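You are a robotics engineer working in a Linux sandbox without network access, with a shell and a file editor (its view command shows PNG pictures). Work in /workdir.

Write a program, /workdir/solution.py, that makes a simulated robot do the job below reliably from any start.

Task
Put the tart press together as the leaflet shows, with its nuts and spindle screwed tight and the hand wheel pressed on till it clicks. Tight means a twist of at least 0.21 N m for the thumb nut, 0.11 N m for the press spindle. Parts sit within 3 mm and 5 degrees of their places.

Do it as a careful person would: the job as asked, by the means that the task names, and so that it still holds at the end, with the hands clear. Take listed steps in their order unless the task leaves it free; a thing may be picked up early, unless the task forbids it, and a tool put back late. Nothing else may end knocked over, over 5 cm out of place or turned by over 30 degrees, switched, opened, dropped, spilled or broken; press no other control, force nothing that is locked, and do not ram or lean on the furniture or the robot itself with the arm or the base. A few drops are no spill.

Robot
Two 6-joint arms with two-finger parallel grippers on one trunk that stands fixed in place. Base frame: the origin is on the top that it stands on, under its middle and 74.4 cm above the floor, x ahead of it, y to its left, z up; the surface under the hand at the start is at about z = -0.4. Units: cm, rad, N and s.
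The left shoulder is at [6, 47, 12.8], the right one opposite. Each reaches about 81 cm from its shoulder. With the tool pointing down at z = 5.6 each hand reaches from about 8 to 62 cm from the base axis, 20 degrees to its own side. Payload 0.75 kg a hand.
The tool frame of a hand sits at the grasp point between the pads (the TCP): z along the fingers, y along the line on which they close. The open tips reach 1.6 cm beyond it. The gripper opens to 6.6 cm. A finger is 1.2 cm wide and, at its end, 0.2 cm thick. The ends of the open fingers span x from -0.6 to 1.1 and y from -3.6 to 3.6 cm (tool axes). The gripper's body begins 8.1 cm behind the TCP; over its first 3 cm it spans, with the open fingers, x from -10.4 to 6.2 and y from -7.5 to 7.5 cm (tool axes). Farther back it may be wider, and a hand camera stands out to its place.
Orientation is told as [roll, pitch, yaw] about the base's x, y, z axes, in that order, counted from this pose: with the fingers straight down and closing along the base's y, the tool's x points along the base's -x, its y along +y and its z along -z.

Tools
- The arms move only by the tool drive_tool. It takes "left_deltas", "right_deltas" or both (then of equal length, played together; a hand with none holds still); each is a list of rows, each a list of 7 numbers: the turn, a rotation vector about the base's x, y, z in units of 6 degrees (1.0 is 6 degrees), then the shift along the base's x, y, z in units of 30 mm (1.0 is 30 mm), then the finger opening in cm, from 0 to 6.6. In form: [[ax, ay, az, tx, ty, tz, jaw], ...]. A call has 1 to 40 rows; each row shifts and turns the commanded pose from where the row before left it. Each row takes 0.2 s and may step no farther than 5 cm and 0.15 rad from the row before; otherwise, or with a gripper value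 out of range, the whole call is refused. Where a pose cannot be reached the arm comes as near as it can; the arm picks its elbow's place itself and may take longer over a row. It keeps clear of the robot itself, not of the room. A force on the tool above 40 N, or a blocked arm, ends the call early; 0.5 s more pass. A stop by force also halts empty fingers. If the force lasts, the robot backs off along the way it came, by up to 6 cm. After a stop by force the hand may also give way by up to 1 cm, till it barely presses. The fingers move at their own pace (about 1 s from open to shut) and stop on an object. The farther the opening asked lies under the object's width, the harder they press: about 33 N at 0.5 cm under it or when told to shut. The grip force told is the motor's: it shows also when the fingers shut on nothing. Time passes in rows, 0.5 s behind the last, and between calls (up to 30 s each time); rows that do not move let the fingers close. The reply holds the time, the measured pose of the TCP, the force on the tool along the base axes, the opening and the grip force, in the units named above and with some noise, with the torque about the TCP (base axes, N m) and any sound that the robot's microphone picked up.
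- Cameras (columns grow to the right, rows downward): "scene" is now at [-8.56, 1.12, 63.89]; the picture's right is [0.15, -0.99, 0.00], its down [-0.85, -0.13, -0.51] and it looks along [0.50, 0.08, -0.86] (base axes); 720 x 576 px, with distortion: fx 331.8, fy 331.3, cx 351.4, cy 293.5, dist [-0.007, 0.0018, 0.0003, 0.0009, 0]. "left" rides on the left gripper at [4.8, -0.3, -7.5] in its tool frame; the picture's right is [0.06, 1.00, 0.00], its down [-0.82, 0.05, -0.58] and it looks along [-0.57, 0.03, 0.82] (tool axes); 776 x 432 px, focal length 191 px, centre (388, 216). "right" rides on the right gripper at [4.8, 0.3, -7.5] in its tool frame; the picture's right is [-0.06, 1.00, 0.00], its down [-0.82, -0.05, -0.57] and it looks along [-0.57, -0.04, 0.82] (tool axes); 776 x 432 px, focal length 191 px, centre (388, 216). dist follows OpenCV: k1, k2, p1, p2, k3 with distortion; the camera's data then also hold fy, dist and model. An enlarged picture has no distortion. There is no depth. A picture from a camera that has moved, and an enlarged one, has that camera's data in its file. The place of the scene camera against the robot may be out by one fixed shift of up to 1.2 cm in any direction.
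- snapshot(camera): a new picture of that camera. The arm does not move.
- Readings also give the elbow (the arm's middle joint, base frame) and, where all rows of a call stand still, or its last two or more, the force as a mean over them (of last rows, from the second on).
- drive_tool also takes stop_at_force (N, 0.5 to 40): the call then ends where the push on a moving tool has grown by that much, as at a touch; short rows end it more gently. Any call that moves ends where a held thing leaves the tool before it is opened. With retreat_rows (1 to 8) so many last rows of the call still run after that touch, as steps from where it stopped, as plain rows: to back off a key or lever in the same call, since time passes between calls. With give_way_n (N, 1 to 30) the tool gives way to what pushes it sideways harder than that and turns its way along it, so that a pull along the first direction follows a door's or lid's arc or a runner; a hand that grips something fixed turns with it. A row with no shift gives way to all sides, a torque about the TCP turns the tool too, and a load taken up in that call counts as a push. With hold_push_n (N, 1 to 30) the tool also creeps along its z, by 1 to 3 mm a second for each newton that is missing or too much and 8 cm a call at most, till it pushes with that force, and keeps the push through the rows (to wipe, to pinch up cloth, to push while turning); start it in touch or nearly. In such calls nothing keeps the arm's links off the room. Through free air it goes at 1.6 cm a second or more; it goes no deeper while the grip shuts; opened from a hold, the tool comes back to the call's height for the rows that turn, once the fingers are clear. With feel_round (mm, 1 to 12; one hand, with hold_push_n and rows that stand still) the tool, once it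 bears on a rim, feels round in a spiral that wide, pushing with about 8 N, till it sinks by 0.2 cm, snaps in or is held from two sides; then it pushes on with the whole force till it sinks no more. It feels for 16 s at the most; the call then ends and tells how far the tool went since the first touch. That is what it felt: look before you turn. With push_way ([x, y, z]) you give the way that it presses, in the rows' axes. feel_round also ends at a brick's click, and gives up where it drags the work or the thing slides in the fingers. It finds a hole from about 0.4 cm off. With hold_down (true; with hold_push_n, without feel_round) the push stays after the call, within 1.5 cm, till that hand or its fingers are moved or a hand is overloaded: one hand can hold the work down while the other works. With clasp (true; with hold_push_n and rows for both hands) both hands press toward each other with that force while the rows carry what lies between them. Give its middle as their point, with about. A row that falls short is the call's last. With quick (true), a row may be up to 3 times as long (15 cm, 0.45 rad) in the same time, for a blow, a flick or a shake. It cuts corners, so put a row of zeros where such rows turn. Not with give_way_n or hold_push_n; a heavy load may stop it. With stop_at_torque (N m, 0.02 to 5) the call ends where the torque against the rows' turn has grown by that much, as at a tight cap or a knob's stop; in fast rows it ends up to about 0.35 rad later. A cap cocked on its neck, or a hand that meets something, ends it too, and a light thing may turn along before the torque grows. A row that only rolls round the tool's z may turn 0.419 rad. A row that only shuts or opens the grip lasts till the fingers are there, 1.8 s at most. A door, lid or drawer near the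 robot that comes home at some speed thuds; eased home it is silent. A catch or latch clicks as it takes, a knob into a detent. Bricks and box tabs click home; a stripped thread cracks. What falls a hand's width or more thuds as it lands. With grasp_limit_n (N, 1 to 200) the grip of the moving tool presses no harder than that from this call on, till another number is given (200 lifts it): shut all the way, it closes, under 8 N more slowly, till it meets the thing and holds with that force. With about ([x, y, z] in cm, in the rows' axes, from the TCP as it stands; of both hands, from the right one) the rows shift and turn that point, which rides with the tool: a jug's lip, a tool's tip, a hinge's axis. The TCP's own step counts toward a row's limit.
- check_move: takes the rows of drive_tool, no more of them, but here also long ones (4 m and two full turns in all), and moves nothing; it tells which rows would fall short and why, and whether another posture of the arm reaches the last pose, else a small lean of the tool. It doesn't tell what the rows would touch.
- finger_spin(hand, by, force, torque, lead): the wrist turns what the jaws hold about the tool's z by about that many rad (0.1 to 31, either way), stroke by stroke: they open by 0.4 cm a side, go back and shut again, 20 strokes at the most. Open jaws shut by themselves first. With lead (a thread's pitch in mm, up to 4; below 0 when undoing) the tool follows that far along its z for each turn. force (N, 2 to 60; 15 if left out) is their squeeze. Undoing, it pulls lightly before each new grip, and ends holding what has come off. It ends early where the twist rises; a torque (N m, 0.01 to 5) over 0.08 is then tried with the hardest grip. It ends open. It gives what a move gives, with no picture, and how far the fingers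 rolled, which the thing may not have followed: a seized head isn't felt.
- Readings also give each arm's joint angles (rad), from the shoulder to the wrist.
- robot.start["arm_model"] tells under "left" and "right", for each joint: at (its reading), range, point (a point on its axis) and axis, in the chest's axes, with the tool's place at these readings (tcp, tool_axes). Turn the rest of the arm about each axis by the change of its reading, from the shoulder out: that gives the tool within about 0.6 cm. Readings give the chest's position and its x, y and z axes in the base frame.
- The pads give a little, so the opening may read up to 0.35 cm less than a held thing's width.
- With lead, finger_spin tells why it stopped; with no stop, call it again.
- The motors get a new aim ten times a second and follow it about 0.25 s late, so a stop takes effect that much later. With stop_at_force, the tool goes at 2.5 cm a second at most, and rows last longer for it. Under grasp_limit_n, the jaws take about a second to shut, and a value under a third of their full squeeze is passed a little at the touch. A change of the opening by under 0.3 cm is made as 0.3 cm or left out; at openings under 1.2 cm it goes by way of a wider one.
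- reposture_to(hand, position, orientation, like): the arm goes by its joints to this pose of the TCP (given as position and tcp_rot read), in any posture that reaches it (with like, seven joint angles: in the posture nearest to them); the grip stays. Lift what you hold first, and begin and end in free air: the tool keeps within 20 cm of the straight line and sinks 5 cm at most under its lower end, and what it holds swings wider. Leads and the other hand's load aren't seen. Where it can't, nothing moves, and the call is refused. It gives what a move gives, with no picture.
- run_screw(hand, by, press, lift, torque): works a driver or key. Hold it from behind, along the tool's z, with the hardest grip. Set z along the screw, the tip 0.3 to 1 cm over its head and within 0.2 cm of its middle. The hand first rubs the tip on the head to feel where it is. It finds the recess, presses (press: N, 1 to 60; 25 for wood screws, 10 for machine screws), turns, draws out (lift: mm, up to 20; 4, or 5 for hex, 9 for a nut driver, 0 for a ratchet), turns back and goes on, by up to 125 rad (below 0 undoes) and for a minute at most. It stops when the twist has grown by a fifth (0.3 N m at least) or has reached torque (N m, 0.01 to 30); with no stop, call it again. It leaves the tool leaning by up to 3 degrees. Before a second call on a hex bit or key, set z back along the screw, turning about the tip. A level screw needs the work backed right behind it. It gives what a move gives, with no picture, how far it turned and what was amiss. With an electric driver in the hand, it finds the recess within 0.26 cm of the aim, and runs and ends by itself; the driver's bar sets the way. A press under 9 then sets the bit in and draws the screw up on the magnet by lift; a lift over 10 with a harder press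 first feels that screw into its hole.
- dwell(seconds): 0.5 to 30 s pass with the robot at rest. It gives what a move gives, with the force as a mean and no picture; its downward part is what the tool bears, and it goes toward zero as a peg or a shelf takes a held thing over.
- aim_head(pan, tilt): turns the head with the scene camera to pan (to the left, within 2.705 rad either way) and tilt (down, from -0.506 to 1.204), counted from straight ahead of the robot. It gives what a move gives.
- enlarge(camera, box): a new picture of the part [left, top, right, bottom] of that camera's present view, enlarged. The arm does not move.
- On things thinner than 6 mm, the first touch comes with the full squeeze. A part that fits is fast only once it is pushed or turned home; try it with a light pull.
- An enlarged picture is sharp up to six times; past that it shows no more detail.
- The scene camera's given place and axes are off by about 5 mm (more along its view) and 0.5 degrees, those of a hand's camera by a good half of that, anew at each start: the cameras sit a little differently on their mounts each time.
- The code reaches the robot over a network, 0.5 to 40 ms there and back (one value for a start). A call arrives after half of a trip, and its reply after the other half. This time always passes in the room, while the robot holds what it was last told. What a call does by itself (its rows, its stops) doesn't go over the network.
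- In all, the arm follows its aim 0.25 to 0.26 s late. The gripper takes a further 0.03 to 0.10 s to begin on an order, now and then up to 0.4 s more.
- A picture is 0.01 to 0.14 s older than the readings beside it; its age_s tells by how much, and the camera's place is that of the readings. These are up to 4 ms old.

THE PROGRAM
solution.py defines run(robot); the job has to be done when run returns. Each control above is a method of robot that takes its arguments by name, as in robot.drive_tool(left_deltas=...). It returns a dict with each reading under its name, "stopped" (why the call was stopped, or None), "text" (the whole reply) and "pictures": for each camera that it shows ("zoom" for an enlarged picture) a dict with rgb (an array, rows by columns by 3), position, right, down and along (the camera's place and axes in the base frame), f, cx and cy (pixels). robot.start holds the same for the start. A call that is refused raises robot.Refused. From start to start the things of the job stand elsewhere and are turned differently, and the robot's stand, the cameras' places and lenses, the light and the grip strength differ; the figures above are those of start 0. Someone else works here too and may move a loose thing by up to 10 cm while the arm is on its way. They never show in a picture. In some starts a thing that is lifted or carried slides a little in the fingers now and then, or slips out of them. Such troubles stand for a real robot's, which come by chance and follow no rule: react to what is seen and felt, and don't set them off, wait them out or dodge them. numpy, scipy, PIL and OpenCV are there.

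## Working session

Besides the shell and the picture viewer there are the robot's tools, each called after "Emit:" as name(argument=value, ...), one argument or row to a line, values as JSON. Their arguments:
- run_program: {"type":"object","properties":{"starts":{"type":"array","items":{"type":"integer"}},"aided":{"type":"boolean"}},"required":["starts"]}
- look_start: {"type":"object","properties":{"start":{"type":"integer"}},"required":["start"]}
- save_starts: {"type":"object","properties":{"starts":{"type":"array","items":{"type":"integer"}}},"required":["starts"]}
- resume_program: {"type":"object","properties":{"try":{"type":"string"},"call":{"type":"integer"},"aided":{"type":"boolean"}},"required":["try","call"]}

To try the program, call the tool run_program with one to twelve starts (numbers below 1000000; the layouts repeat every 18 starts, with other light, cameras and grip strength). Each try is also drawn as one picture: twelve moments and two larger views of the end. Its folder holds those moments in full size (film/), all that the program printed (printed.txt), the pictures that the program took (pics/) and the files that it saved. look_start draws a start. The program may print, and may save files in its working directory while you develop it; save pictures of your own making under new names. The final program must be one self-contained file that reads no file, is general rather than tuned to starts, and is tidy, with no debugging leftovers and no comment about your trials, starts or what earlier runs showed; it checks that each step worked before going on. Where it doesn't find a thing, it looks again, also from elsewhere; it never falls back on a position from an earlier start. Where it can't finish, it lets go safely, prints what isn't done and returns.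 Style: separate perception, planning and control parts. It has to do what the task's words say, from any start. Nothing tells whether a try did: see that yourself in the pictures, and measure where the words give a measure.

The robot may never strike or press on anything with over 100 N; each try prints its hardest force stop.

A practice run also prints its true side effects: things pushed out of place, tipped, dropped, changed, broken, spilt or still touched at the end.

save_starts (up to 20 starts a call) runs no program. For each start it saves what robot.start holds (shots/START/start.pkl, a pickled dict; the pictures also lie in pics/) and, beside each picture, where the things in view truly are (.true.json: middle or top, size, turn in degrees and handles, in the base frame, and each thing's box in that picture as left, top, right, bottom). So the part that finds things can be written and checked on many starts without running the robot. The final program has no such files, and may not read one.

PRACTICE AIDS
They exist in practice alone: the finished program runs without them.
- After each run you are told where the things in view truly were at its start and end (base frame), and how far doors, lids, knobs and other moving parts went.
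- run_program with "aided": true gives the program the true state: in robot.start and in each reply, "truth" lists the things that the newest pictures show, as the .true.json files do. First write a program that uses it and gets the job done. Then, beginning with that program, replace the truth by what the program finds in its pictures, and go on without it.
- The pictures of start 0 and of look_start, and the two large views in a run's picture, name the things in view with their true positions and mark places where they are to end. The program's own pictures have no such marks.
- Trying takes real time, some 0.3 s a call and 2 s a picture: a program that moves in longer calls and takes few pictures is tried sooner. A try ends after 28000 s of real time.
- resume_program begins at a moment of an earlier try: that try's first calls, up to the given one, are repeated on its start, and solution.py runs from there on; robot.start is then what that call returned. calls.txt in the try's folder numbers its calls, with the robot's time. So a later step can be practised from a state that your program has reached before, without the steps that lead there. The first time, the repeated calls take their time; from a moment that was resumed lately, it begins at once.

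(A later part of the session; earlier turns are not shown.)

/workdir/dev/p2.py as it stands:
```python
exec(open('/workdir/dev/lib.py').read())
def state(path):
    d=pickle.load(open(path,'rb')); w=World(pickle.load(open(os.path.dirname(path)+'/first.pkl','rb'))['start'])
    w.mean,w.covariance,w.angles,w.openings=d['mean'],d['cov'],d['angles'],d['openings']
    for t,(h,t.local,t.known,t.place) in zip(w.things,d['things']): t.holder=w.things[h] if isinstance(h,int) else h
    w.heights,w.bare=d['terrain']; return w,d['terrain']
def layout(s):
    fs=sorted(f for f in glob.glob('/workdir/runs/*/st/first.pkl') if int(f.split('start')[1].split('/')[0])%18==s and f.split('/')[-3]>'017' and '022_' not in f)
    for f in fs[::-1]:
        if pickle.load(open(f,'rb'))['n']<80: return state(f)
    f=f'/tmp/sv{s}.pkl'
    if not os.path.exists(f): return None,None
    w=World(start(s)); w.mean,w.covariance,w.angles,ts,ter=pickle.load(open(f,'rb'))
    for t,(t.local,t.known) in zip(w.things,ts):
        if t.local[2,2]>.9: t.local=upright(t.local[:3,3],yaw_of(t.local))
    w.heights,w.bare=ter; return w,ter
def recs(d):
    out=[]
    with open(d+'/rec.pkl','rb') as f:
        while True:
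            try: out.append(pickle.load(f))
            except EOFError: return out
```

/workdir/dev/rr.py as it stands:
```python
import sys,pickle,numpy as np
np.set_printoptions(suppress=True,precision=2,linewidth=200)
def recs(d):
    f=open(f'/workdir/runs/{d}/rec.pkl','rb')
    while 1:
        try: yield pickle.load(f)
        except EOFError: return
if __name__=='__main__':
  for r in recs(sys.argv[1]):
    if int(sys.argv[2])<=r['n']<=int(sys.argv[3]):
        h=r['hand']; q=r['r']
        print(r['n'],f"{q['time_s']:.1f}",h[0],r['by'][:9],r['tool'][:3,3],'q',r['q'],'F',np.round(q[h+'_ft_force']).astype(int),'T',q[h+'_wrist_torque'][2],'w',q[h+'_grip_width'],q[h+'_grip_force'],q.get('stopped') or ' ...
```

View /workdir/runs/047_start86/film.png

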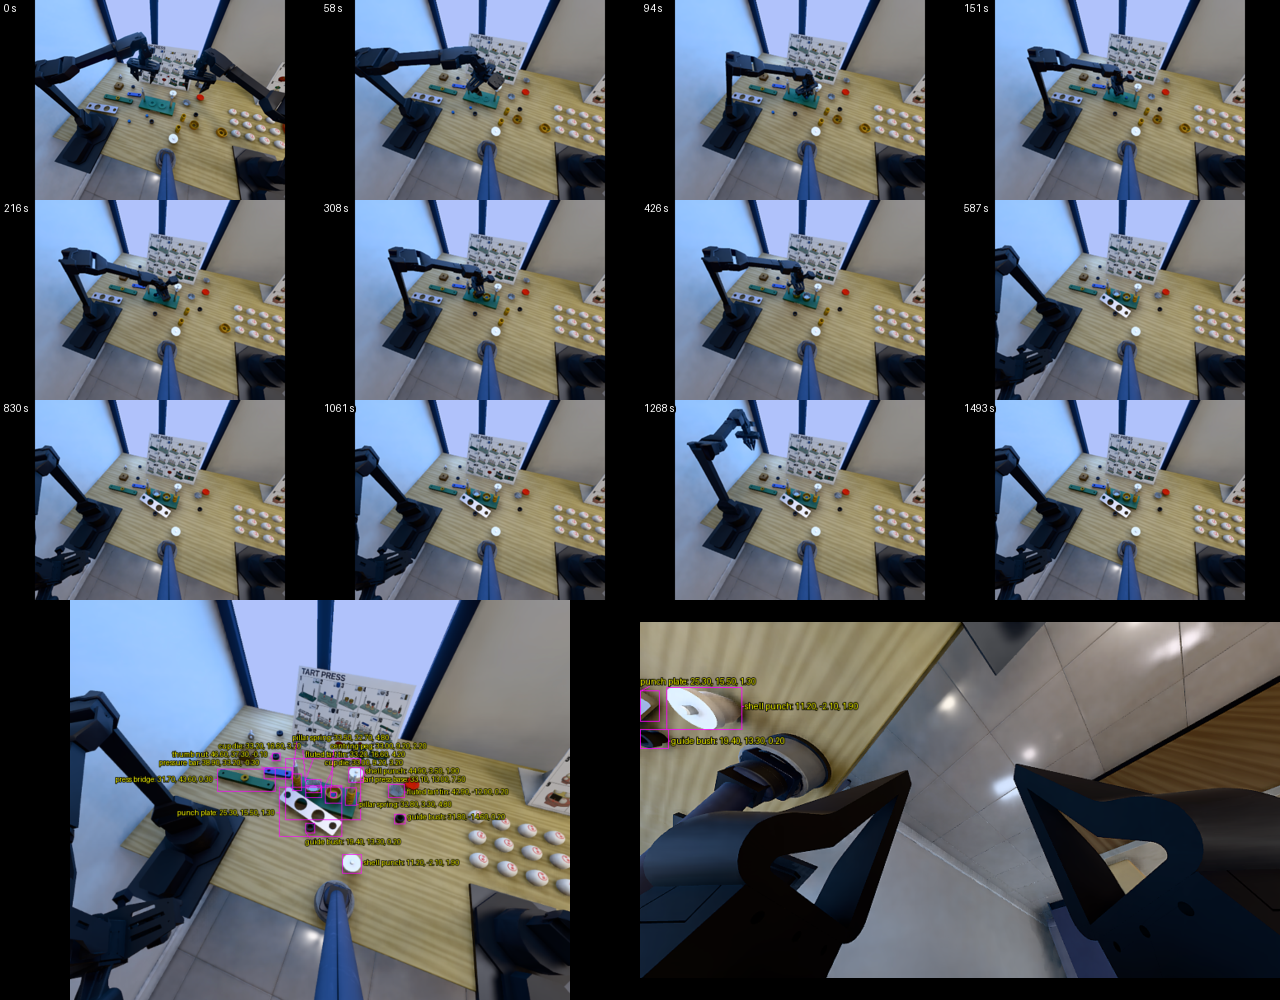

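```bash
cd /workdir && cat ov.sh; ls runs/047_start86/ov | tr '\n' ' ' | cut -c1-900; ./ov.sh 047_start86 400 412 414 415
```

```text
#!/bin/bash
# ov.sh run n n n : montage of overlays -> /tmp/m.png
r=$1; shift; python - "$r" "$@" <<'P'
import sys,cv2,numpy as np,glob
ims=[]
for n in sys.argv[2:]:
    im=cv2.imread(f'/workdir/runs/{sys.argv[1]}/ov/{int(n):04d}.jpg'); 
    if len(sys.argv)>3: im=cv2.resize(im,(776,432),interpolation=cv2.INTER_AREA)
    cv2.putText(im,n,(5,425),0,.6,(0,255,255),2); ims.append(im)
if len(ims)>1:
    ims+=[0*ims[0]]*(len(ims)%2); ims=[np.vstack([np.hstack(ims[i:i+2]) for i in range(0,len(ims),2)])]
cv2.imwrite('/tmp/m.png',ims[0])
P
0009.jpg 0032.jpg 0041.jpg 0043.jpg 0046.jpg 0063.jpg 0065.jpg 0085.jpg 0087.jpg 0096.jpg 0098.jpg 0103.jpg 0119.jpg 0121.jpg 0139.jpg 0141.jpg 0150.jpg 0152.jpg 0158.jpg 0174.jpg 0177.jpg 0186.jpg 0188.jpg 0201.jpg 0204.jpg 0214.jpg 0216.jpg 0222.jpg 0238.jpg 0240.jpg 0249.jpg 0251.jpg 0257.jpg 0263.jpg 0266.jpg 0275.jpg 0277.jpg 0291.jpg 0294.jpg 0303.jpg 0305.jpg 0311.jpg 0319.jpg 0321.jpg 0330.jpg 0332.jpg 0338.jpg 0359.jpg 0362.jpg 0371.jpg 0373.jpg 0379.jpg 0399.jpg 0402.jpg 0412.jpg 0414.jpg 0415.jpg 0428.jpg 0434.jpg 0436.jpg 0437.jpg 0439.jpg 0440.jpg 0442.jpg 0443.jpg 0445.jpg 0446.jpg 0453.jpg 0455.jpg 0456.jpg 0458.jpg 0459.jpg 0461.jpg 0462.jpg 0464.jpg 0465.jpg 0468.jpg 0469.jpg 0471.jpg 0472.jpg 0479.jpg 0481.jpg 0482.jpg 0484.jpg 0485.jpg 0487.jpg 0488.jpg 0490.jpg 0491.jpg 0494.jpg 0495.jpg 0497.jpg 0498.jpg 0505.jpg 0507.jpg 0508.jpg 0510.jpg 0511.jpg 0513.jpg 0514.jpg [ WARN:0@0.018] global loadsave.cpp:275 findDecoder imread_('/workdir/runs/047_start86/ov/0400.jpg'): can't open/read file: check file path/integrity
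Traceback (most recent call last):
  File "<stdin>", line 5, in <module>
cv2.error: OpenCV(4.12.0) /io/opencv/modules/imgproc/src/resize.cpp:4208: error: (-215:Assertion failed) !ssize.empty() in function 'resize'
```

View /tmp/m.png

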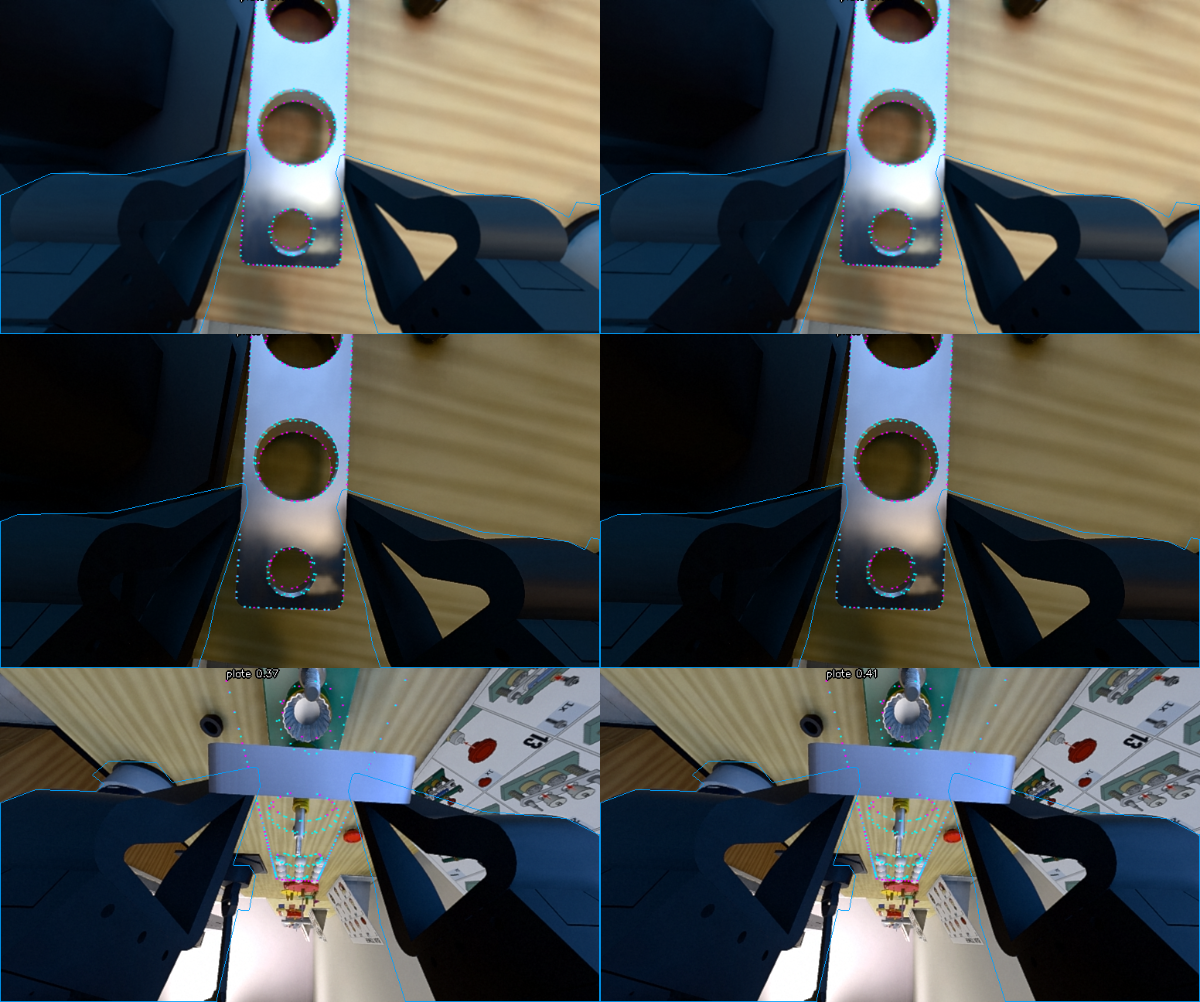

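```bash
cd /workdir && ./ov.sh 047_start86 399 402 412 414; sed -n '/^400|/,/^421|/p' runs/047_start86/log.txt | cut -c1-200; cd dev; python rr.py 047_start86 400 421
```

```text
400|531 STEP plate 0
400|531 take plate left cost 4.9 [207.6 573.1 20.2 1.1 -18.0 93.6] [0.9 -0.1 2.6 -0.3 0.9 2.5]
402|536   look tool [1.2 0.3 -0.7 0.1 -0.1 -0.1] base 0.81 [-0.2 -0.1 -0.0] plate 0.86 [-0.6 -0.1 0.0 0.0 0.0 -0.1]
408|543   desc 6 to 0.00 got -0.06 [0.1 0.1 -0.0 0.3 -0.1] [0.9 2.8 6.7]
410|545   took 5.58 27.1
412|547   look tool [0.4 -0.4 -0.2 -0.0 -0.0 0.0] base 0.79 [-0.1 -0.1 0.0] plate 0.86 [0.2 -0.1 0.6 -0.5 -0.1 0.2]
414|552   look tool [0.7 0.2 -0.6 -0.1 0.0 0.0] base 0.52 [0.0 0.0 0.0] plate 0.40 [0.0 -0.0 0.0 -0.0 -0.0 0.0]
415|552   look tool [-0.0 -0.0 -0.1 -0.0 0.0 -0.0] base 0.53 [-0.0 0.0 0.0] plate 0.38 [-0.0 0.0 -0.0 0.0 -0.0 -0.0]
415|552 SETBACK the plate can't be made out in the fingers
417|558 STEP recovered
418|560 ! drive_tool {} stopped in row 6 (left hand): the held thing left the tool; the commanded pose is now the measured one {} 
418|560 SETBACK the left arm was stopped in row 6 (left hand): the held thing left the tool; the commanded pose is now the measured one
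419|562 FORGET plate [235.2 90.6 178.3 1.3 -3.5 99.4]
421|565 STEP recovered
400 531.0 l send [33.52 22.53 19.83] q [-0.71  0.04  1.65 -0.04  1.46 -0.01] F [ 0  0 -6] T 0.03 w 4.12 0.1  
401 536.4 l send [21.18 57.51  5.69] q [ 0.88 -0.2   2.49 -0.29  1.08  2.47] F [ 7  8 -1] T -0.1 w 6.61 0.0  
403 538.5 l send [20.96 57.36  3.12] q [ 0.88 -0.13  2.54 -0.31  0.97  2.51] F [2 0 6] T -0.08 w 6.61 0.1  
404 539.4 l nudge [20.76 57.15  2.89] q [ 0.89 -0.13  2.55 -0.31  0.96  2.52] F [2 2 6] T -0.1 w 6.61 0.2  
405 540.4 l nudge [20.78 57.26  2.65] q [ 0.89 -0.12  2.55 -0.32  0.95  2.52] F [2 0 5] T -0.08 w 6.61 0.0  
406 541.3 l nudge [20.82 57.4   2.39] q [ 0.89 -0.11  2.55 -0.32  0.93  2.53] F [2 0 5] T -0.09 w 6.61 0.0  
407 542.3 l nudge [20.73 57.24  2.11] q [ 0.89 -0.11  2.56 -0.32  0.92  2.53] F [0 2 6] T -0.1 w 6.61 0.1  
408 543.2 l nudge [20.76 57.24  1.96] q [ 0.89 -0.1   2.56 -0.32  0.91  2.54] F [1 3 7] T -0.04 w 6.61 0.1  
409 544.0 l send [20.75 57.25  1.96] q [ 0.89 -0.1   2.56 -0.32  0.91  2.54] F [ 1  0 -3] T 0.09 w 6.59 0.0  
410 545.1 l send [20.74 57.23  1.97] q [ 0.89 -0.1   2.56 -0.32  0.92  2.54] F [2 2 0] T 0.0 w 5.58 27.1  
411 546.9 l send [21.02 57.4   5.4 ] q [ 0.88 -0.2   2.5  -0.3   1.07  2.48] F [  0   2 -11] T 0.08 w 5.58 26.8  
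413 552.5 l send [34.42 20.64 20.14] q [-0.61 -0.02  1.74 -0.28  1.26  0.98] F [ 8 18  9] T -0.3 w 5.58 27.3  
416 555.9 l new [34.44 20.72 20.17] q [-0.61 -0.02  1.74 -0.28  1.26  0.98] F [ 9 17  8] T -0.3 w 5.58 27.1  
417 557.5 l send [33.97 19.78 22.66] q [-0.63 -0.03  1.68 -0.3   1.31  0.95] F [ 2  7 -8] T 0.29 w 5.58 27.7  
418 560.0 l send [22.6  14.94 20.1 ] q [-1.02 -0.15  1.88 -0.16  1.17  0.37] F [-2  0 -2] T 0.09 w 0.0 20.1 stopped in row 6 (left hand): the held thing left the tool; the commanded pose is now the measured one 
419 562.0 l new [22.6  14.94 20.1 ] q [-1.02 -0.15  1.88 -0.16  1.17  0.37] F [-2  1 -1] T 0.04 w 0.0 20.5  
420 563.3 l send [22.65 14.97 20.1 ] q [-1.02 -0.15  1.88 -0.16  1.17  0.37] F [0 0 0] T 0.0 w 1.3 0.0  
421 564.9 l send [22.74 15.   22.71] q [-1.02 -0.17  1.81 -0.15  1.24  0.36] F [ 2 -1 -7] T 0.03 w 1.3 0.0  
```

View /tmp/m.png

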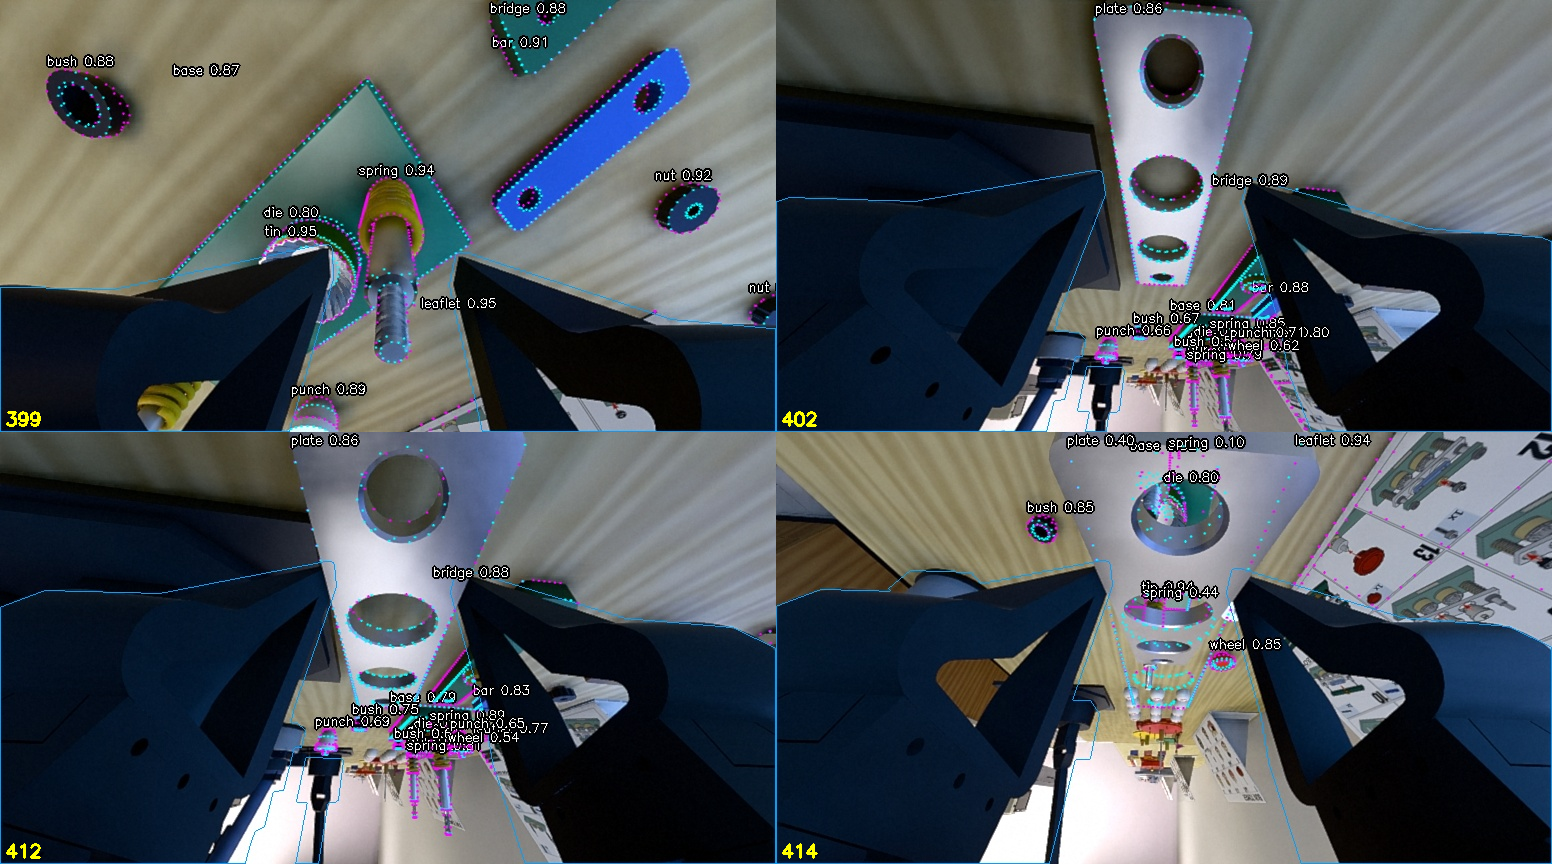

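```bash
cd /workdir && cat src/h_plan.py; sed -n '/^Grip/,$p' src/c_parts.py; grep -n "GRIP" src/c_parts.py src/d_arm.py | head
```

```text
# ======================================================================
# Planning
# ======================================================================

# A thing's place; from what height above it the thing comes straight down; how far above it the fingers let go;
# how far the tool may lean.
Goal = collections.namedtuple("Goal", "pose rise gap tilt")
Choice = collections.namedtuple("Choice", "cost hand tool grip")
NO_CHOICE = Choice(np.inf, None, None, None)
PICK_RISE, SPIN_RISE = 3.5, 1.6
JOINT_LEVERS = np.array([45, 45, 35, 20, 20, 10])


def cheapest(choices):
    return min(choices, key=lambda choice: choice.cost, default=NO_CHOICE)


def steps_between(start, end):
    twist = twist_between(start, end)
    count = 1 + int(np.linalg.norm(twist * (1, 1, 1, 20, 20, 20)))
    return [nudged(start, twist * (i + 1) / count) for i in range(count)]


def length_of(way):
    return np.linalg.norm(np.diff(way, axis=0) * JOINT_LEVERS, axis=1).sum()


def depth_in(mask):
    return cv2.distanceTransform(mask.astype(np.uint8), cv2.DIST_L2, 5)


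def box_points(low, high, spacing):
    return np.array(list(itertools.product(*[np.linspace(a, b, 2 + int((b - a) / spacing)) for a, b in zip(low, high)])))


def box_gaps(beyond):
    """Signed distances from a box, given how far points lie beyond its sides."""
    return np.linalg.norm(np.maximum(beyond, 0), axis=-1) + np.minimum(beyond.max(-1), 0)


def body_gap(points):
    boxes = np.array(BODY_BOXES)[:, :, None]
    return box_gaps(np.maximum(boxes[:, 0] - points, points - boxes[:, 1])).min(initial=np.inf)


def finger_gap(points, narrowest, widest):
    x, y, z = points.T
    back, front, inner, outer = (np.interp(-z, -FINGER_SECTIONS[:, 0], column) for column in FINGER_SECTIONS.T[1:])
    beyond = [np.maximum(back - x, x - front), np.maximum(narrowest / 2 + inner - abs(y), abs(y) - widest / 2 - outer),
              np.maximum(z - FINGER_SECTIONS[0, 0], FINGER_SECTIONS[-1, 0] - z)]
    return box_gaps(np.stack(beyond, 1)).min(initial=np.inf)


class Room:
    """What one arm has to keep clear of, and the ways that it can take."""

    HULL = np.concatenate([box_points(*box, 4.0) for box in BODY_BOXES])
    TRUNK = np.concatenate([box_points(*box, 1.5) for box in TRUNK_BOXES])
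    PEDESTAL = Lathe([(7.0, 0), (7.0, 9), (5.5, 16), (0, 16)]).skin(1.5)
    LEAST_BEND = 0.3

    def __init__(self, world, hand, ignored=()):
        self.hand, self.arm, self.mishaps = hand, world.kinematics(hand), world.mishaps
        self.points = np.concatenate(
            [carried(world.pose(thing), thing.shape.skin) for thing in world.known()
             if thing not in ignored and thing.holder not in HANDS]
            + [self.TRUNK] + [self.PEDESTAL + arm.shoulder * (1, 1, 0) for arm in world.arms.values()])
        self.tree = cKDTree(self.points)
        walled = world.heights == WALL
        self.wall_gaps, self.heights = depth_in(~walled) - depth_in(walled), world.heights * ~walled
        self.wide_heights = cv2.dilate(self.heights, disc(3))
        self.limits = world.arms[hand].limits + (0.06, -0.06)
        self.limits[2, 0], self.limits[4, 0] = world.arms[hand].kink + self.LEAST_BEND, 0.3
        self.limits[3] = (-2.2, 2.2)

    def solve(self, tool, margin=0.0):
        angles = self.arm.solve(tool)
        if angles is not None and within(angles, self.limits[:, 0] + margin, self.limits[:, 1] - margin):
            return angles
        return None

    def ground_gap(self, points, heights):
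        return min((points[:, 2] - heights[map_index(points)]).min(),
                   map_coordinates(self.wall_gaps, (points[:, :2] - MAP_LOW).T, order=1, mode="nearest").min())

    def hand_gap(self, tool, narrowest, widest):
        points = carried(inverse(tool), self.points)
        points = points[within(points, (-14, -10, -19), (9, 10, 4))]
        return min(body_gap(points) - 0.2, finger_gap(points, narrowest, widest),
                   self.ground_gap(carried(tool, self.HULL), self.heights) - 0.6,
                   self.ground_gap(carried(tool, np.concatenate(finger_pieces(widest))), self.heights) * 10, 2.0)

    def zone_gap(self, angles, opening):
        """How far the hand is from where the robot would hold it back, going by its motors."""
        arm = self.arm.arm
        centres = carried(inverse(arm.forward(angles)), FOOT_ZONE + arm.shoulder * (1, 1, 0))
        return min(body_gap(centres) + 1.0, finger_gap(centres, 0, opening + 1.1)) - ZONE_RADIUS

    def arm_gap(self, angles, opening):
        shoulder, _, elbow, wrist = self.arm.joints(angles)[:4]
        line = np.concatenate([np.linspace((shoulder + elbow) / 2, elbow, 5), np.linspace(elbow, wrist, 11)])
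        return min(self.tree.query(line, distance_upper_bound=8)[0].min() - 3.8,
                   self.ground_gap(line, self.wide_heights) - 3.5, self.zone_gap(angles, opening),
                   body_gap(carried(inverse(self.arm.forward(angles)), line[:-3])) - 2.6, 2.0)

    def load_gap(self, frame, shape):
        points = carried(frame, shape.skin[::4])
        return min(self.tree.query(points, distance_upper_bound=3)[0].min() - 0.3, self.ground_gap(points, self.heights))

    def above(self, tool, rise):
        """The pose from which the tool comes down: straight above, but a little outward where the arm's foot is near."""
        way = (tool[:3, 3] - self.arm.shoulder) * (1, 1, 0)
        return shifted(tool, rise * (UP + unit(way) * np.interp(np.linalg.norm(way), (13, 19), (0.5, 0))))

    def cost(self, tool, rise, narrowest, widest):
        """How awkward it is to come down to a pose of the tool; infinite if that cannot be done."""
        ends = [self.solve(tool, 0.04), self.solve(self.above(tool, rise), 0.02)]
        if ends[0] is None or ends[1] is None or np.abs(ends[0] - ends[1]).max() > 1.2:
            return np.inf
        gap = self.hand_gap(tool, narrowest, widest)
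        arm_gap = min(self.arm_gap(angles, widest) for angles in ends) if gap > 0.08 else 0.0
        if arm_gap < 0.3 or self.hand_gap(self.above(tool, rise), narrowest, widest) < 0:
            return np.inf
        margins = np.minimum(np.min(ends, 0) - self.limits[:, 0], self.limits[:, 1] - np.max(ends, 0))
        return (0.3 / max(self.hand_gap(raised(tool, 1.0), narrowest, widest), 0.08) + 0.02 / gap
                + (0.05 / (margins + 0.03)).sum() + 2.0 * max(0.45 - (np.min(ends, 0) - self.limits[:, 0])[2], 0)
                + 0.1 * abs(ends[0][3]) + 0.03 * abs(ends[0][5]) + 4.0 * max(1.3 - arm_gap, 0)
                + sum(0.8 * np.exp(-3 * ((ends[1] - angles) ** 2).sum()) for angles in self.mishaps))

    def rolls(self, angles, opening):
        """The ends of the free turn of the last joint."""
        def is_free(roll):
            rolled = np.r_[angles[:5], roll]
            tool = raised(self.arm.forward(rolled), 1.0)
            return min(self.hand_gap(tool, opening, opening), self.arm_gap(rolled, opening)) > 0.5

        return [[angles[5], *itertools.takewhile(is_free, np.linspace(angles[5], end, 30)[1:])][-1] for end in (-2.6, 2.6)]

    def line(self, start, end):
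        """Angles along a straight line between two poses of the tool, as far as it can be followed."""
        steps = (self.solve(tool, -0.05) for tool in steps_between(start, end))
        return list(itertools.takewhile(lambda angles: angles is not None, steps))

    def posture(self, bearing, reach, height, yaw=0.0, tilt=0.0):
        """A pose of the tool, told from the shoulder."""
        place = self.arm.shoulder * (1, 1, 0) + about_z(bearing) @ (reach, 0, height)
        return pose(place, about_z(bearing) @ about_y(-tilt) @ about_z(yaw) @ FINGERS_DOWN)


class Router:
    """Finds a free way between two sets of angles, as the corners of straight lines in the joints."""

    def __init__(self, room, start, end, opening, load):
        self.room, self.opening, self.load = room, opening, load
        self.ends = [(angles, min(gap - 0.1, 0.65 * gap)) for angles in (start, end) for gap in [self.gap(angles)]]
        self.is_free = functools.lru_cache(maxsize=None)(self._is_free)

    def gap(self, angles):
        room, tool = self.room, self.room.arm.forward(angles)
        return min(room.hand_gap(tool, self.opening, self.opening), room.arm_gap(angles, self.opening) + 0.4,
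                   room.load_gap(tool @ self.load.local, self.load.shape) if self.load else np.inf)

    def _is_free(self, a, b):
        """Whether a line keeps a good gap, which may shrink toward that at the way's ends."""
        steps = np.linspace(b, a, 3 + int(length_of([a, b]) / 2))
        return all(self.gap(steps[i]) >= min([1.5] + [gap + 0.12 * length_of([steps[i], at]) for at, gap in self.ends])
                   for i in sorted(range(len(steps)), key=lambda i: i % 4))

    def is_open(self, way):
        return all(self.is_free(tuple(a), tuple(b)) for a, b in zip(way, way[1:]))

    def ways_up(self, angles):
        """The plain ways from a posture into the open: straight up, and on to postures high over the table."""
        room, tool = self.room, self.room.arm.forward(angles)
        reach = flat_distance(tool[:3, 3], room.arm.shoulder)
        lifts = [room.solve(raised(tool, height - tool[2, 3])) for height in (14, 22, 29) if height > tool[2, 3] + 1]
        swing = np.clip(np.mean([at[0] for at, _ in self.ends]) - angles[0], -0.3, 0.3)
        hubs = [room.solve(room.posture(angles[0] + turn, hub, height))
                for turn, hub, height in ((0, np.clip(reach - 4, 22, 48), 24), (0, np.clip(reach - 8, 26, 42), 32),
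                                          (0, 24, 24), (swing, np.clip(reach - 4, 22, 44), 26))]
        lifts = [lift for lift in lifts if lift is not None and np.abs(lift - angles).max() < 2]
        hubs = [np.r_[hub[:5], roll] for hub in hubs if hub is not None for roll in (angles[5], 0)]
        return ([[angles]] + [[angles, stop] for stop in lifts + hubs]
                + [[angles, lift, hub] for lift in lifts[-2:] for hub in hubs])

    def grope(self, angles, dice):
        """A way of random steps that leads higher and into more room."""
        way = [angles]
        for _ in range(dice.integers(1, 5)):
            steps = np.clip(way[-1] + dice.normal(0, 1, (60, 6)) * dice.uniform(1, 5, (60, 1)) / JOINT_LEVERS,
                            *self.room.limits.T)
            steps = sorted(steps, key=lambda step: -self.room.arm.forward(step)[2, 3] - 5 * self.gap(step))
            way += itertools.islice((step for step in steps if self.is_open([way[-1], step])), 1)
        return way

    def route(self):
        dice, stems = np.random.default_rng(len(self.room.mishaps)), [[angles] for angles, _ in self.ends]
        outs, backs = [], []
        for _ in range(8):
            for ways, stem in zip((outs, backs), stems):
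                ways += [stem[:-1] + way for way in self.ways_up(stem[-1])]
            pairs = sorted(itertools.product(outs, backs), key=lambda pair: length_of(pair[0] + pair[1][::-1]))
            for out, back in pairs:
                if self.is_open(out) and self.is_open(back) and self.is_open([out[-1], back[-1]]):
                    return out[1:] + back[::-1]
            for ways in (outs, backs):
                ways[:] = [way for way in ways if dice.random() < 0.4 and self.is_open(way)]
            stems = [self.grope(angles, dice) for angles, _ in self.ends]
        raise Setback(f"there is no free way for the {self.room.hand} arm")


def openings(grip):
    """The opening of the fingers on a part, and as they come and go."""
    return grip.width, min(grip.width + grip.slack, 6.6)


def spins(shape, frame, step):
    """The turns about its own axis after which a thing offers the same sides to level fingers."""
    if not shape.round:
        return np.array([0, np.pi])
    if abs(frame[2, 2]) < 0.9:
        return np.arctan2(frame[2, 1], frame[2, 0]) + np.add.outer((0, np.pi), (0, 0.2, -0.2, 0.4, -0.4)).ravel()
    return np.arange(0, 2 * np.pi, step)


def grasp(grip, frame, tilt, along=0.0, centred=False):
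    """The tool's pose that grips a thing across its y axis, leaning by tilt about that axis."""
    pad = np.array([0.0 if centred else 0.25, 0, FINGER_SECTIONS[0, 0] - grip.depth])
    tool = frame @ pose((along, 0, grip.height), about_y(tilt) @ FINGERS_DOWN) @ pose(-pad)
    return raised(tool, max(0.0, 0.05 - tip_height(tool, grip.width)))


class Planner:
    """Chooses hands, grasps and stopovers that bring one thing to its goal."""

    def __init__(self, world, thing):
        self.thing, self.bare, self.usual = thing, world.bare, GRIPS[thing.kind]
        self.rooms = {hand: Room(world, hand, [thing]) for hand in HANDS}
        self.rests = sorted(thing.shape.rests + [thing.shape.tipped(np.pi / 2)] * (thing.kind in ("tin", "punch")),
                            key=lambda rest: -rest[2, 2])
        self.fair_cost = 2.9 + 2 * thing.stopovers + 2.2 * (thing.kind == "spindle")

    def taking(self, hand, grip, frame, tilt, along=0.0):
        tools = [grasp(grip, frame @ upright((0, 0, 0), spin), tilt, along) for spin in spins(self.thing.shape, frame, 0.17)]
        return cheapest(Choice(self.rooms[hand].cost(tool, PICK_RISE, *openings(grip)) + 2 * abs(tool[2, 1]), hand, tool, grip)
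                        for tool in tools)

    def placing(self, hand, grip, held, goal, spares=(0.0, 0.3)):
        """The best pose of the tool from which the thing, held in some way, comes straight down on a goal.
        The hand must have room down to the first spare height over that or, at a cost, to a later one."""
        for i, gap in enumerate(np.add(goal.gap, spares)):
            tools = [raised(goal.pose, gap) @ upright((0, 0, 0), spin) @ inverse(held)
                     for spin in spins(self.thing.shape, np.eye(4), 0.085)]
            choice = cheapest(Choice(self.rooms[hand].cost(tool, goal.rise - gap, *openings(grip)) + i, hand,
                                     raised(tool, goal.rise - gap), grip) for tool in tools if abs(tool[2, 1]) < 0.3)
            if choice.cost < np.inf:
                return choice
        return NO_CHOICE

    def hovering(self, goal):
        """The same for the thing as it is held now."""
        return self.placing(self.thing.holder, self.thing.grip, self.thing.local, goal, (0.25, 0.55))

    def direct(self, grip, frame, goal):
        """The best grasp with which the thing goes from a pose to its goal in one move."""
        best = NO_CHOICE
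        for tilt, hand in itertools.product(np.radians([0, 12, -12, 24, -24, 36, -36, 45, -45, 54, -54, 63, -63]), HANDS):
            if abs(tilt) > goal.tilt or 3 * abs(tilt) + 1 > best.cost:
                break
            taking = self.taking(hand, grip, frame, tilt)
            if taking.cost < best.cost:
                cost = taking.cost + self.placing(hand, grip, inverse(taking.tool) @ frame, goal).cost + 3 * abs(tilt)
                best = cheapest([best, taking._replace(cost=cost)])
        return best

    def reaching(self, frame):
        """The best way to have the fingers round the thing at some pose."""
        return cheapest(choice._replace(cost=choice.cost + 3 * abs(tilt))
                        for tilt, hand in itertools.product(np.radians([0, 8, -8, 16, -16, 28, -28]), HANDS)
                        for choice in [self.taking(hand, self.usual, frame, tilt)])

    def spots(self, hand, goal):
        """Free places on the table, first those that lie well for this hand and for the one nearest to the goal."""
        shoulders = [self.rooms[hand].arm.shoulder,
                     min((room.arm.shoulder for room in self.rooms.values()),
                         key=lambda shoulder: flat_distance(shoulder, goal.pose[:3, 3]))]
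        free = self.bare.copy()
        free[map_index(self.rooms[hand].points)] = False
        space = depth_in(free)
        costs = (2.0 * np.maximum(15 - np.linalg.norm(MAP_CELLS, axis=2), 0) + np.maximum(8 - MAP_CELLS[..., 0], 0)
                 - 2.0 * np.minimum(space, self.thing.shape.bound + 4))
        for shoulder in shoulders:
            costs += np.maximum(np.abs(np.linalg.norm((MAP_CELLS - shoulder)[..., :2], axis=2) - 40) - 7, 0)
        costs[space < min(self.thing.shape.radius, 4) + 2.5] = np.inf
        for _ in range(14):
            best = np.unravel_index(np.argmin(costs), MAP_SIZE)
            if np.isfinite(costs[best]):
                yield MAP_CELLS[best]
                costs[np.linalg.norm(MAP_CELLS - MAP_CELLS[best], axis=2) < 6] = np.inf

    def can_right(self, frame):
        """Whether the thing, toppled at some pose, offers a grasp with which it can be set more upright."""
        tilt = max(angle_between(frame[:3, 2], UP) - 0.8, 0)
        return any(self.taking(hand, self.usual, frame, side * tilt).cost < 3 for hand in HANDS for side in (1, -1))

    def stopover(self, hand, grip, held, goal, rest, most_cost):
        """A place on the table for a held thing, from which it can be set more upright or taken on to its goal."""
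        shape, room = self.thing.shape, self.rooms[hand]
        standing = rest[2, 2] > 0.99
        yaws = [0.0] if shape.round and standing else np.arange(0, np.pi * (2 - standing), np.pi / 6)
        for spot, yaw in itertools.product(self.spots(hand, goal), yaws):
            stop = Goal(upright(spot, yaw) @ rest, PICK_RISE, 0.0, np.pi)
            skin = carried(stop.pose, shape.skin)
            if (self.bare[map_index(skin)].all() and room.tree.query(skin, distance_upper_bound=2)[0].min() > 1.5
                    and self.placing(hand, grip, held, stop, [0.2]).cost < 2.5
                    and (not most_cost or (self.direct(self.usual, stop.pose, goal).cost < most_cost
                                           if rest is self.rests[0] else self.can_right(stop.pose)))):
                return stop
        return None

    def indirect(self, grip, frame, goal, most_cost):
        """A grasp that brings the thing to a stopover: nearer to its goal, more upright, or better to get at."""
        shape = self.thing.shape
        lean = angle_between(frame[:3, 2], UP)
        tilts = np.radians(np.arange(-180, 180, 9))
        alongs = (0.0,) if shape.round else np.arange(-6.0, 6.1, 1.5)
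        takings = [(abs(tilt), choice._replace(cost=choice.cost + 0.5 * abs(along)))
                   for tilt, along, hand in itertools.product(tilts[np.abs(np.abs(tilts) - lean) < 1.1], alongs, HANDS)
                   for choice in [self.taking(hand, grip, frame, tilt, along)] if choice.cost < np.inf]
        for rest in self.rests:
            next_lean = angle_between(rest[:3, 2], UP)
            fitting = [choice._replace(cost=choice.cost + 2 * max(abs(tilt - lean), abs(tilt - next_lean)))
                       for tilt, choice in takings if abs(tilt - next_lean) < 1.1]
            if rest is self.rests[0] or next_lean < lean - 0.8 or next_lean < lean + 0.3 and most_cost == np.inf:
                for choice in sorted(fitting, key=lambda choice: choice.cost)[:6 if most_cost == np.inf else 2]:
                    if self.stopover(choice.hand, grip, inverse(choice.tool) @ frame, goal, rest, most_cost):
                        return choice
        return None

    def first_grasp(self, frame, goal):
        """The grasp to begin with: for a single move, unless that is awkward and a stopover is to be had."""
        usual = self.usual._replace(depth=0.25) if self.thing.holder and self.thing.kind == "tin" else self.usual
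        for grip in [usual] + [SHANK_GRIP] * (self.thing.kind == "spindle") + [usual._replace(slack=0.6)]:
            choice = self.direct(grip, frame, goal)
            if choice.cost > self.fair_cost:
                choice = self.indirect(grip, frame, goal, choice.cost - 0.8) or choice
            if choice.cost < np.inf:
                break
        return choice

    def next_stop(self, goal):
        """Where the held thing goes next: to its goal, or to a stopover."""
        thing = self.thing
        tilt = angle_between(thing.local[:3, 2], -UP)
        cost = np.inf if thing.suspect or tilt > goal.tilt + 0.15 else self.hovering(goal).cost + 3 * tilt
        if cost > self.fair_cost - 0.4:
            for rest in self.rests if cost == np.inf else self.rests[:1]:
                stop = self.stopover(thing.holder, thing.grip, thing.local, goal, rest, cost - 0.4)
                if stop:
                    return stop
        return goal if cost < np.inf else self.any_stop()

    def any_stop(self):
        """Some place on the table near the hand for what it holds."""
        thing = self.thing
        near = Goal(pose(self.rooms[thing.holder].arm.shoulder), 0, 0, 0)
        for rest in self.rests:
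            stop = self.stopover(thing.holder, thing.grip, thing.local, near, rest, None)
            if stop:
                return stop
        raise Setback(f"there is no place for the {thing.kind}")

    def spinning(self, frame):
        """The grasp from which the last joint turns a part on its thread; it leans only as far as the reach asks."""
        choices = []
        for (hand, room), lean in itertools.product(self.rooms.items(), np.radians(np.arange(19))):
            way = frame[:3, 3] - room.arm.shoulder
            aim = upright(frame[:3, 3] + UP * (0.2 + lean), np.arctan2(way[1], way[0]))
            tool = grasp(self.usual, aim, -lean, centred=True)
            choices.append(Choice(room.cost(tool, SPIN_RISE, *openings(self.usual)) + 12 * lean, hand, tool, self.usual))
        if cheapest(choices).cost == np.inf:
            raise Setback(f"no hand can turn the {self.thing.kind}")
        return cheapest(choices)


Grip = collections.namedtuple("Grip", "width height depth force tilt slack", defaults=(0.02, 1.3))
HARDEST = 200
GRIPS = {"peg": Grip(1.88, 1.3, 0.4, HARDEST), "die": Grip(5.6, 1.6, 0.8, HARDEST), "tin": Grip(5.32, 2.0, 0.65, 6),
         "spring": Grip(2.8, 6.2, 0.7, 15, 0.005), "plate": Grip(5.62, 0.7, 0.45, HARDEST),
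         "bush": Grip(2.9, 1.8, 0.35, HARDEST), "punch": Grip(5.2, 4.12, 0.35, 25), "bar": Grip(2.81, 0.7, 0.45, 25),
         "bridge": Grip(3.61, 0.85, 0.55, HARDEST), "nut": Grip(2.92, 1.0, 0.6, 20),
         "spindle": Grip(2.78, 5.1, 0.7, HARDEST), "wheel": Grip(5.52, 2.0, 0.7, HARDEST)}
SHANK_GRIP = Grip(1.12, 2.0, 0.45, HARDEST)


# ======================================================================
# The robot's build
# ======================================================================

# Sections of a finger in tool axes: z, least and most x, and its inner and outer y beyond half the opening.
FINGER_SECTIONS = np.array([(1.62, -0.23, 0.8, 0.0, 0.2), (-3.4, -2.0, 1.9, 0.4, 2.4),
                            (-4.6, -2.6, 2.6, 0.4, 2.7), (-7.3, -2.7, 2.5, 0.4, 2.95)])
# How far beyond its last section a fingertip touches.
TIP_PADDING = 0.18
# A finger's outline as the hand's camera sees it, and the stretches of it that serve as landmarks.
FINGER_OUTLINE = np.array([(1.91, 2.6, -4.0), (0.762, 0.169, 1.684), (0.8, -0.019, 1.603),
                           (-0.226, -0.008, 1.638), (-2.216, 0.544, -4.0)])
FINGER_STRETCHES = ((0, 0.45, 0.97, 18), (2, 0.15, 0.85, 7), (3, 0.03, 0.6, 18))
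# Boxes of the gripper's body in tool axes: rail, back plate, camera, camera housing and its bracket, motors.
BODY_BOXES = (((-2.0, -7.6, -10), (2.3, 7.6, -7.2)), ((-3.3, -5.0, -10), (2.9, 5.0, -9.3)),
              ((2.3, -1.4, -9.2), (6.3, 1.4, -6.9)), ((-11.4, -2.2, -13.7), (-6.5, 2.2, -9.3)),
              ((-6.5, -2.0, -13.5), (-4.0, 2.0, -11.0)), ((-4.1, -2.2, -17), (3.0, 2.2, -9.3)))
# Boxes of the trunk and of the mast that leans back from it to the head.
TRUNK_BOXES = ([((-4.6, -4.6, 0), (4.6, 4.6, 4)), ((-3.2, -3.2, 4), (3.2, 3.2, 13))]
               + [((-0.5 - 0.29 * z, -2, z), (5.2 - 0.29 * z, 2, z + 6)) for z in range(13, 55, 6)])
# The robot keeps its hands out of these balls round the foot of each arm.
FOOT_ZONE = np.array([(-1.6, -5.5, 6.3), (5.1, -3.7, 5.7), (5.2, 0, 5.7), (5.1, 3.7, 5.7), (-1.6, 5.5, 6.3)])
ZONE_RADIUS = 5.95


def box_corners(low, high):
    return np.array(list(itertools.product(*zip(low, high))), float)


def beam_corners(a, b, half):
    length = np.linalg.norm(b - a)
    return carried(pose(a, turn_between(UP, unit(b - a))), box_corners((-half,) * 3, (half, half, length + half)))


def finger_pieces(opening):
    """The corners of the convex pieces of both fingers."""
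    return [np.array([(x, side * (opening / 2 + y), s[0]) for s in pair for x in s[1:3] for y in s[3:]])
            for side in (-1, 1) for pair in zip(FINGER_SECTIONS, FINGER_SECTIONS[1:])]


def tip_height(tool, opening):
    return carried(tool, np.concatenate(finger_pieces(opening)))[:, 2].min() - TIP_PADDING


def finger_edges(opening):
    rows = []
    for i, first, last, count in FINGER_STRETCHES:
        a, b = FINGER_OUTLINE[i:i + 2] + (0, opening / 2, 0)
        for share, mirror in itertools.product(np.linspace(first, last, count), ((1, 1, 1), (1, -1, 1))):
            rows.append(np.r_[(a + share * (b - a)) * mirror, unit(b - a) * mirror, 0, 0, 0, 1, 0])
    return np.array(rows)


src/c_parts.py:59:GRIPS = {"peg": Grip(1.88, 1.3, 0.4, HARDEST), "die": Grip(5.6, 1.6, 0.8, HARDEST), "tin": Grip(5.32, 2.0, 0.65, 6),
src/c_parts.py:64:SHANK_GRIP = Grip(1.12, 2.0, 0.45, HARDEST)
```

```bash
cd /workdir && for d in runs/04[237]_start*; do n=${d##*start}; echo "$((n%18)) ${d##*/} $(grep -E 'take (plate|bar|bridge)' $d/log.txt | awk '{printf "%s:%s ", $3, $6}')"; done | sort -n; cat dev/dry.py
```

```text
0 043_start72 plate:1.0 bar:1.0 bridge:1.0 
0 047_start72 plate:1.0 bar:0.9 bridge:1.0 
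1 043_start73 plate:2.5 bar:1.5 bridge:1.7 
1 047_start73 plate:2.5 bar:1.5 bridge:1.7 
2 042_start56 plate:1.0 bar:0.9 bridge:0.9 
3 043_start75 plate:1.1 bar:1.0 bridge:1.0 
3 047_start75 plate:1.1 bar:1.0 bridge:1.0 
4 042_start58 plate:0.9 bar:0.9 bridge:0.9 
5 043_start77 plate:1.7 bar:1.1 bridge:1.6 
5 047_start77 plate:1.7 bar:1.1 bridge:1.6 
6 042_start60 plate:1.4 bar:1.2 bridge:1.3 
7 042_start61 plate:1.2 bar:1.0 bridge:1.2 
8 042_start62 plate:1.4 bar:1.1 bridge:1.4 
8 043_start80 plate:1.4 bar:1.0 bridge:1.4 
8 047_start80 plate:1.4 bar:1.0 bridge:1.4 
9 042_start63 plate:1.8 bar:2.4 bridge:1.8 
10 042_start64 plate:1.7 bar:1.6 bridge:1.8 
11 042_start65 plate:2.6 bar:2.1 bridge:2.4 
11 043_start83 plate:2.5 bar:2.0 bridge:2.3 
11 047_start83 plate:2.5 bar:2.0 bridge:2.4 
12 043_start84 plate:1.0 bar:1.0 bridge:1.1 bridge:1.1 
12 047_start84 plate:1.0 bar:1.0 bridge:1.2 
13 043_start85 plate:1.0 bar:1.2 bridge:0.9 
13 047_start85 plate:1.0 bar:1.2 bridge:0.9 
14 043_start86 plate:4.7 bar:1.0 bridge:0.9 
14 047_start86 plate:4.9 
15 042_start69 plate:4.5 plate:0.9 bar:1.0 bridge:1.0 
16 043_start88 plate:0.9 bar:1.0 bridge:1.0 
16 047_start88 plate:0.9 plate:1.0 plate:1.1 
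17 042_start71 plate:2.8 plate:1.0 bar:0.9 bridge:0.9 
# planner-only dry run: python dev/dry.py layout|state.pkl ...
exec(open('/workdir/dev/p2.py').read())
class R:
    Refused=KeyboardInterrupt
    start={}
def tele(s,c,*a,**k): s.world.angles[s.name]=np.array(c[-1]); s.aim=np.array(c[-1]); s.world.openings[s.name]=s.load.grip.width if s.load else s.jaw
Hand.follow=tele; Hand.send=lambda s,*a,**k: tele(s,[s.angles]); Hand.call=lambda *a,**k: None
Worker.look=lambda s,h,f=(),*a: {t:1 for t in f}
def desc(s,h,tool,p,height,*a):
    z=max(height,0) if not (h.load and h.load.kind in('nut','spindle') and 0<height<.5) else height+.6
    q=s.room(h).arm.solve(raised(tool,z)); tele(h,[q]); h.clicks=1; return z
Worker.descend=desc
def sq(s,h,t,f): h.jaw=0; s.world.openings[h.name]=t.grip.width
Fitter.squeeze=sq
def screw(s,t,step):
    c=Planner(s.world,t).spinning(s.world.pose(t)); h=s.reach_for(t,c,SPIN_RISE); a,b=s.room(h,[t]).rolls(h.angles,openings(t.grip)[1])
    out.append(f'(lean{np.degrees(angle_between(-c.tool[:3,2],UP)):.0f} {b-a:.1f})'); t.local[2,3]=step.foot; s.glide(h,raised(h.tool,.7))
Fitter.screw=screw
_g=Fitter.grip
def g(s,t,c):
    out.append(f"{t.kind[:3]}{c.hand[0].upper()}{np.degrees(angle_between(-c.tool[:3,2],UP)):.0f}"+(f"!{c.cost:.1f}" if c.cost>3.5 else '')+'*'*(c.grip!=GRIPS[t.kind])); return _g(s,t,c)
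Fitter.grip=g
def ts(s,*a):
    s.in_doubt=False
Fitter.take_stock=ts
_r=Router.route
def rt(s):
    try: return _r(s)
    except Setback: out.append(str([(q,round(g,2),s.room.arm.forward(q)[:3,3]) for q,g in s.ends])+str(s.load and s.load.kind)+str(s.opening)); raise
Router.route=rt
P=print
print=lambda m: out[-1]==m or out.append(m)
for a in sys.argv[1:]:
    w,_=state(a) if 'pkl' in a else layout(int(a))
    if w is None: continue
    f=Fitter.__new__(Fitter); f.robot=R; f.world=w; f.hands={n:Hand(R,w,n) for n in HANDS}; f.in_doubt=False; f.last_goal=np.zeros(6); out=['']; t=time.time()
    f.assemble(); f.stand_back(); P(a,f'{time.time()-t:.0f}s','OK' if f.is_done(STEPS[-1],0) else 'FAIL',*out,flush=True)
```

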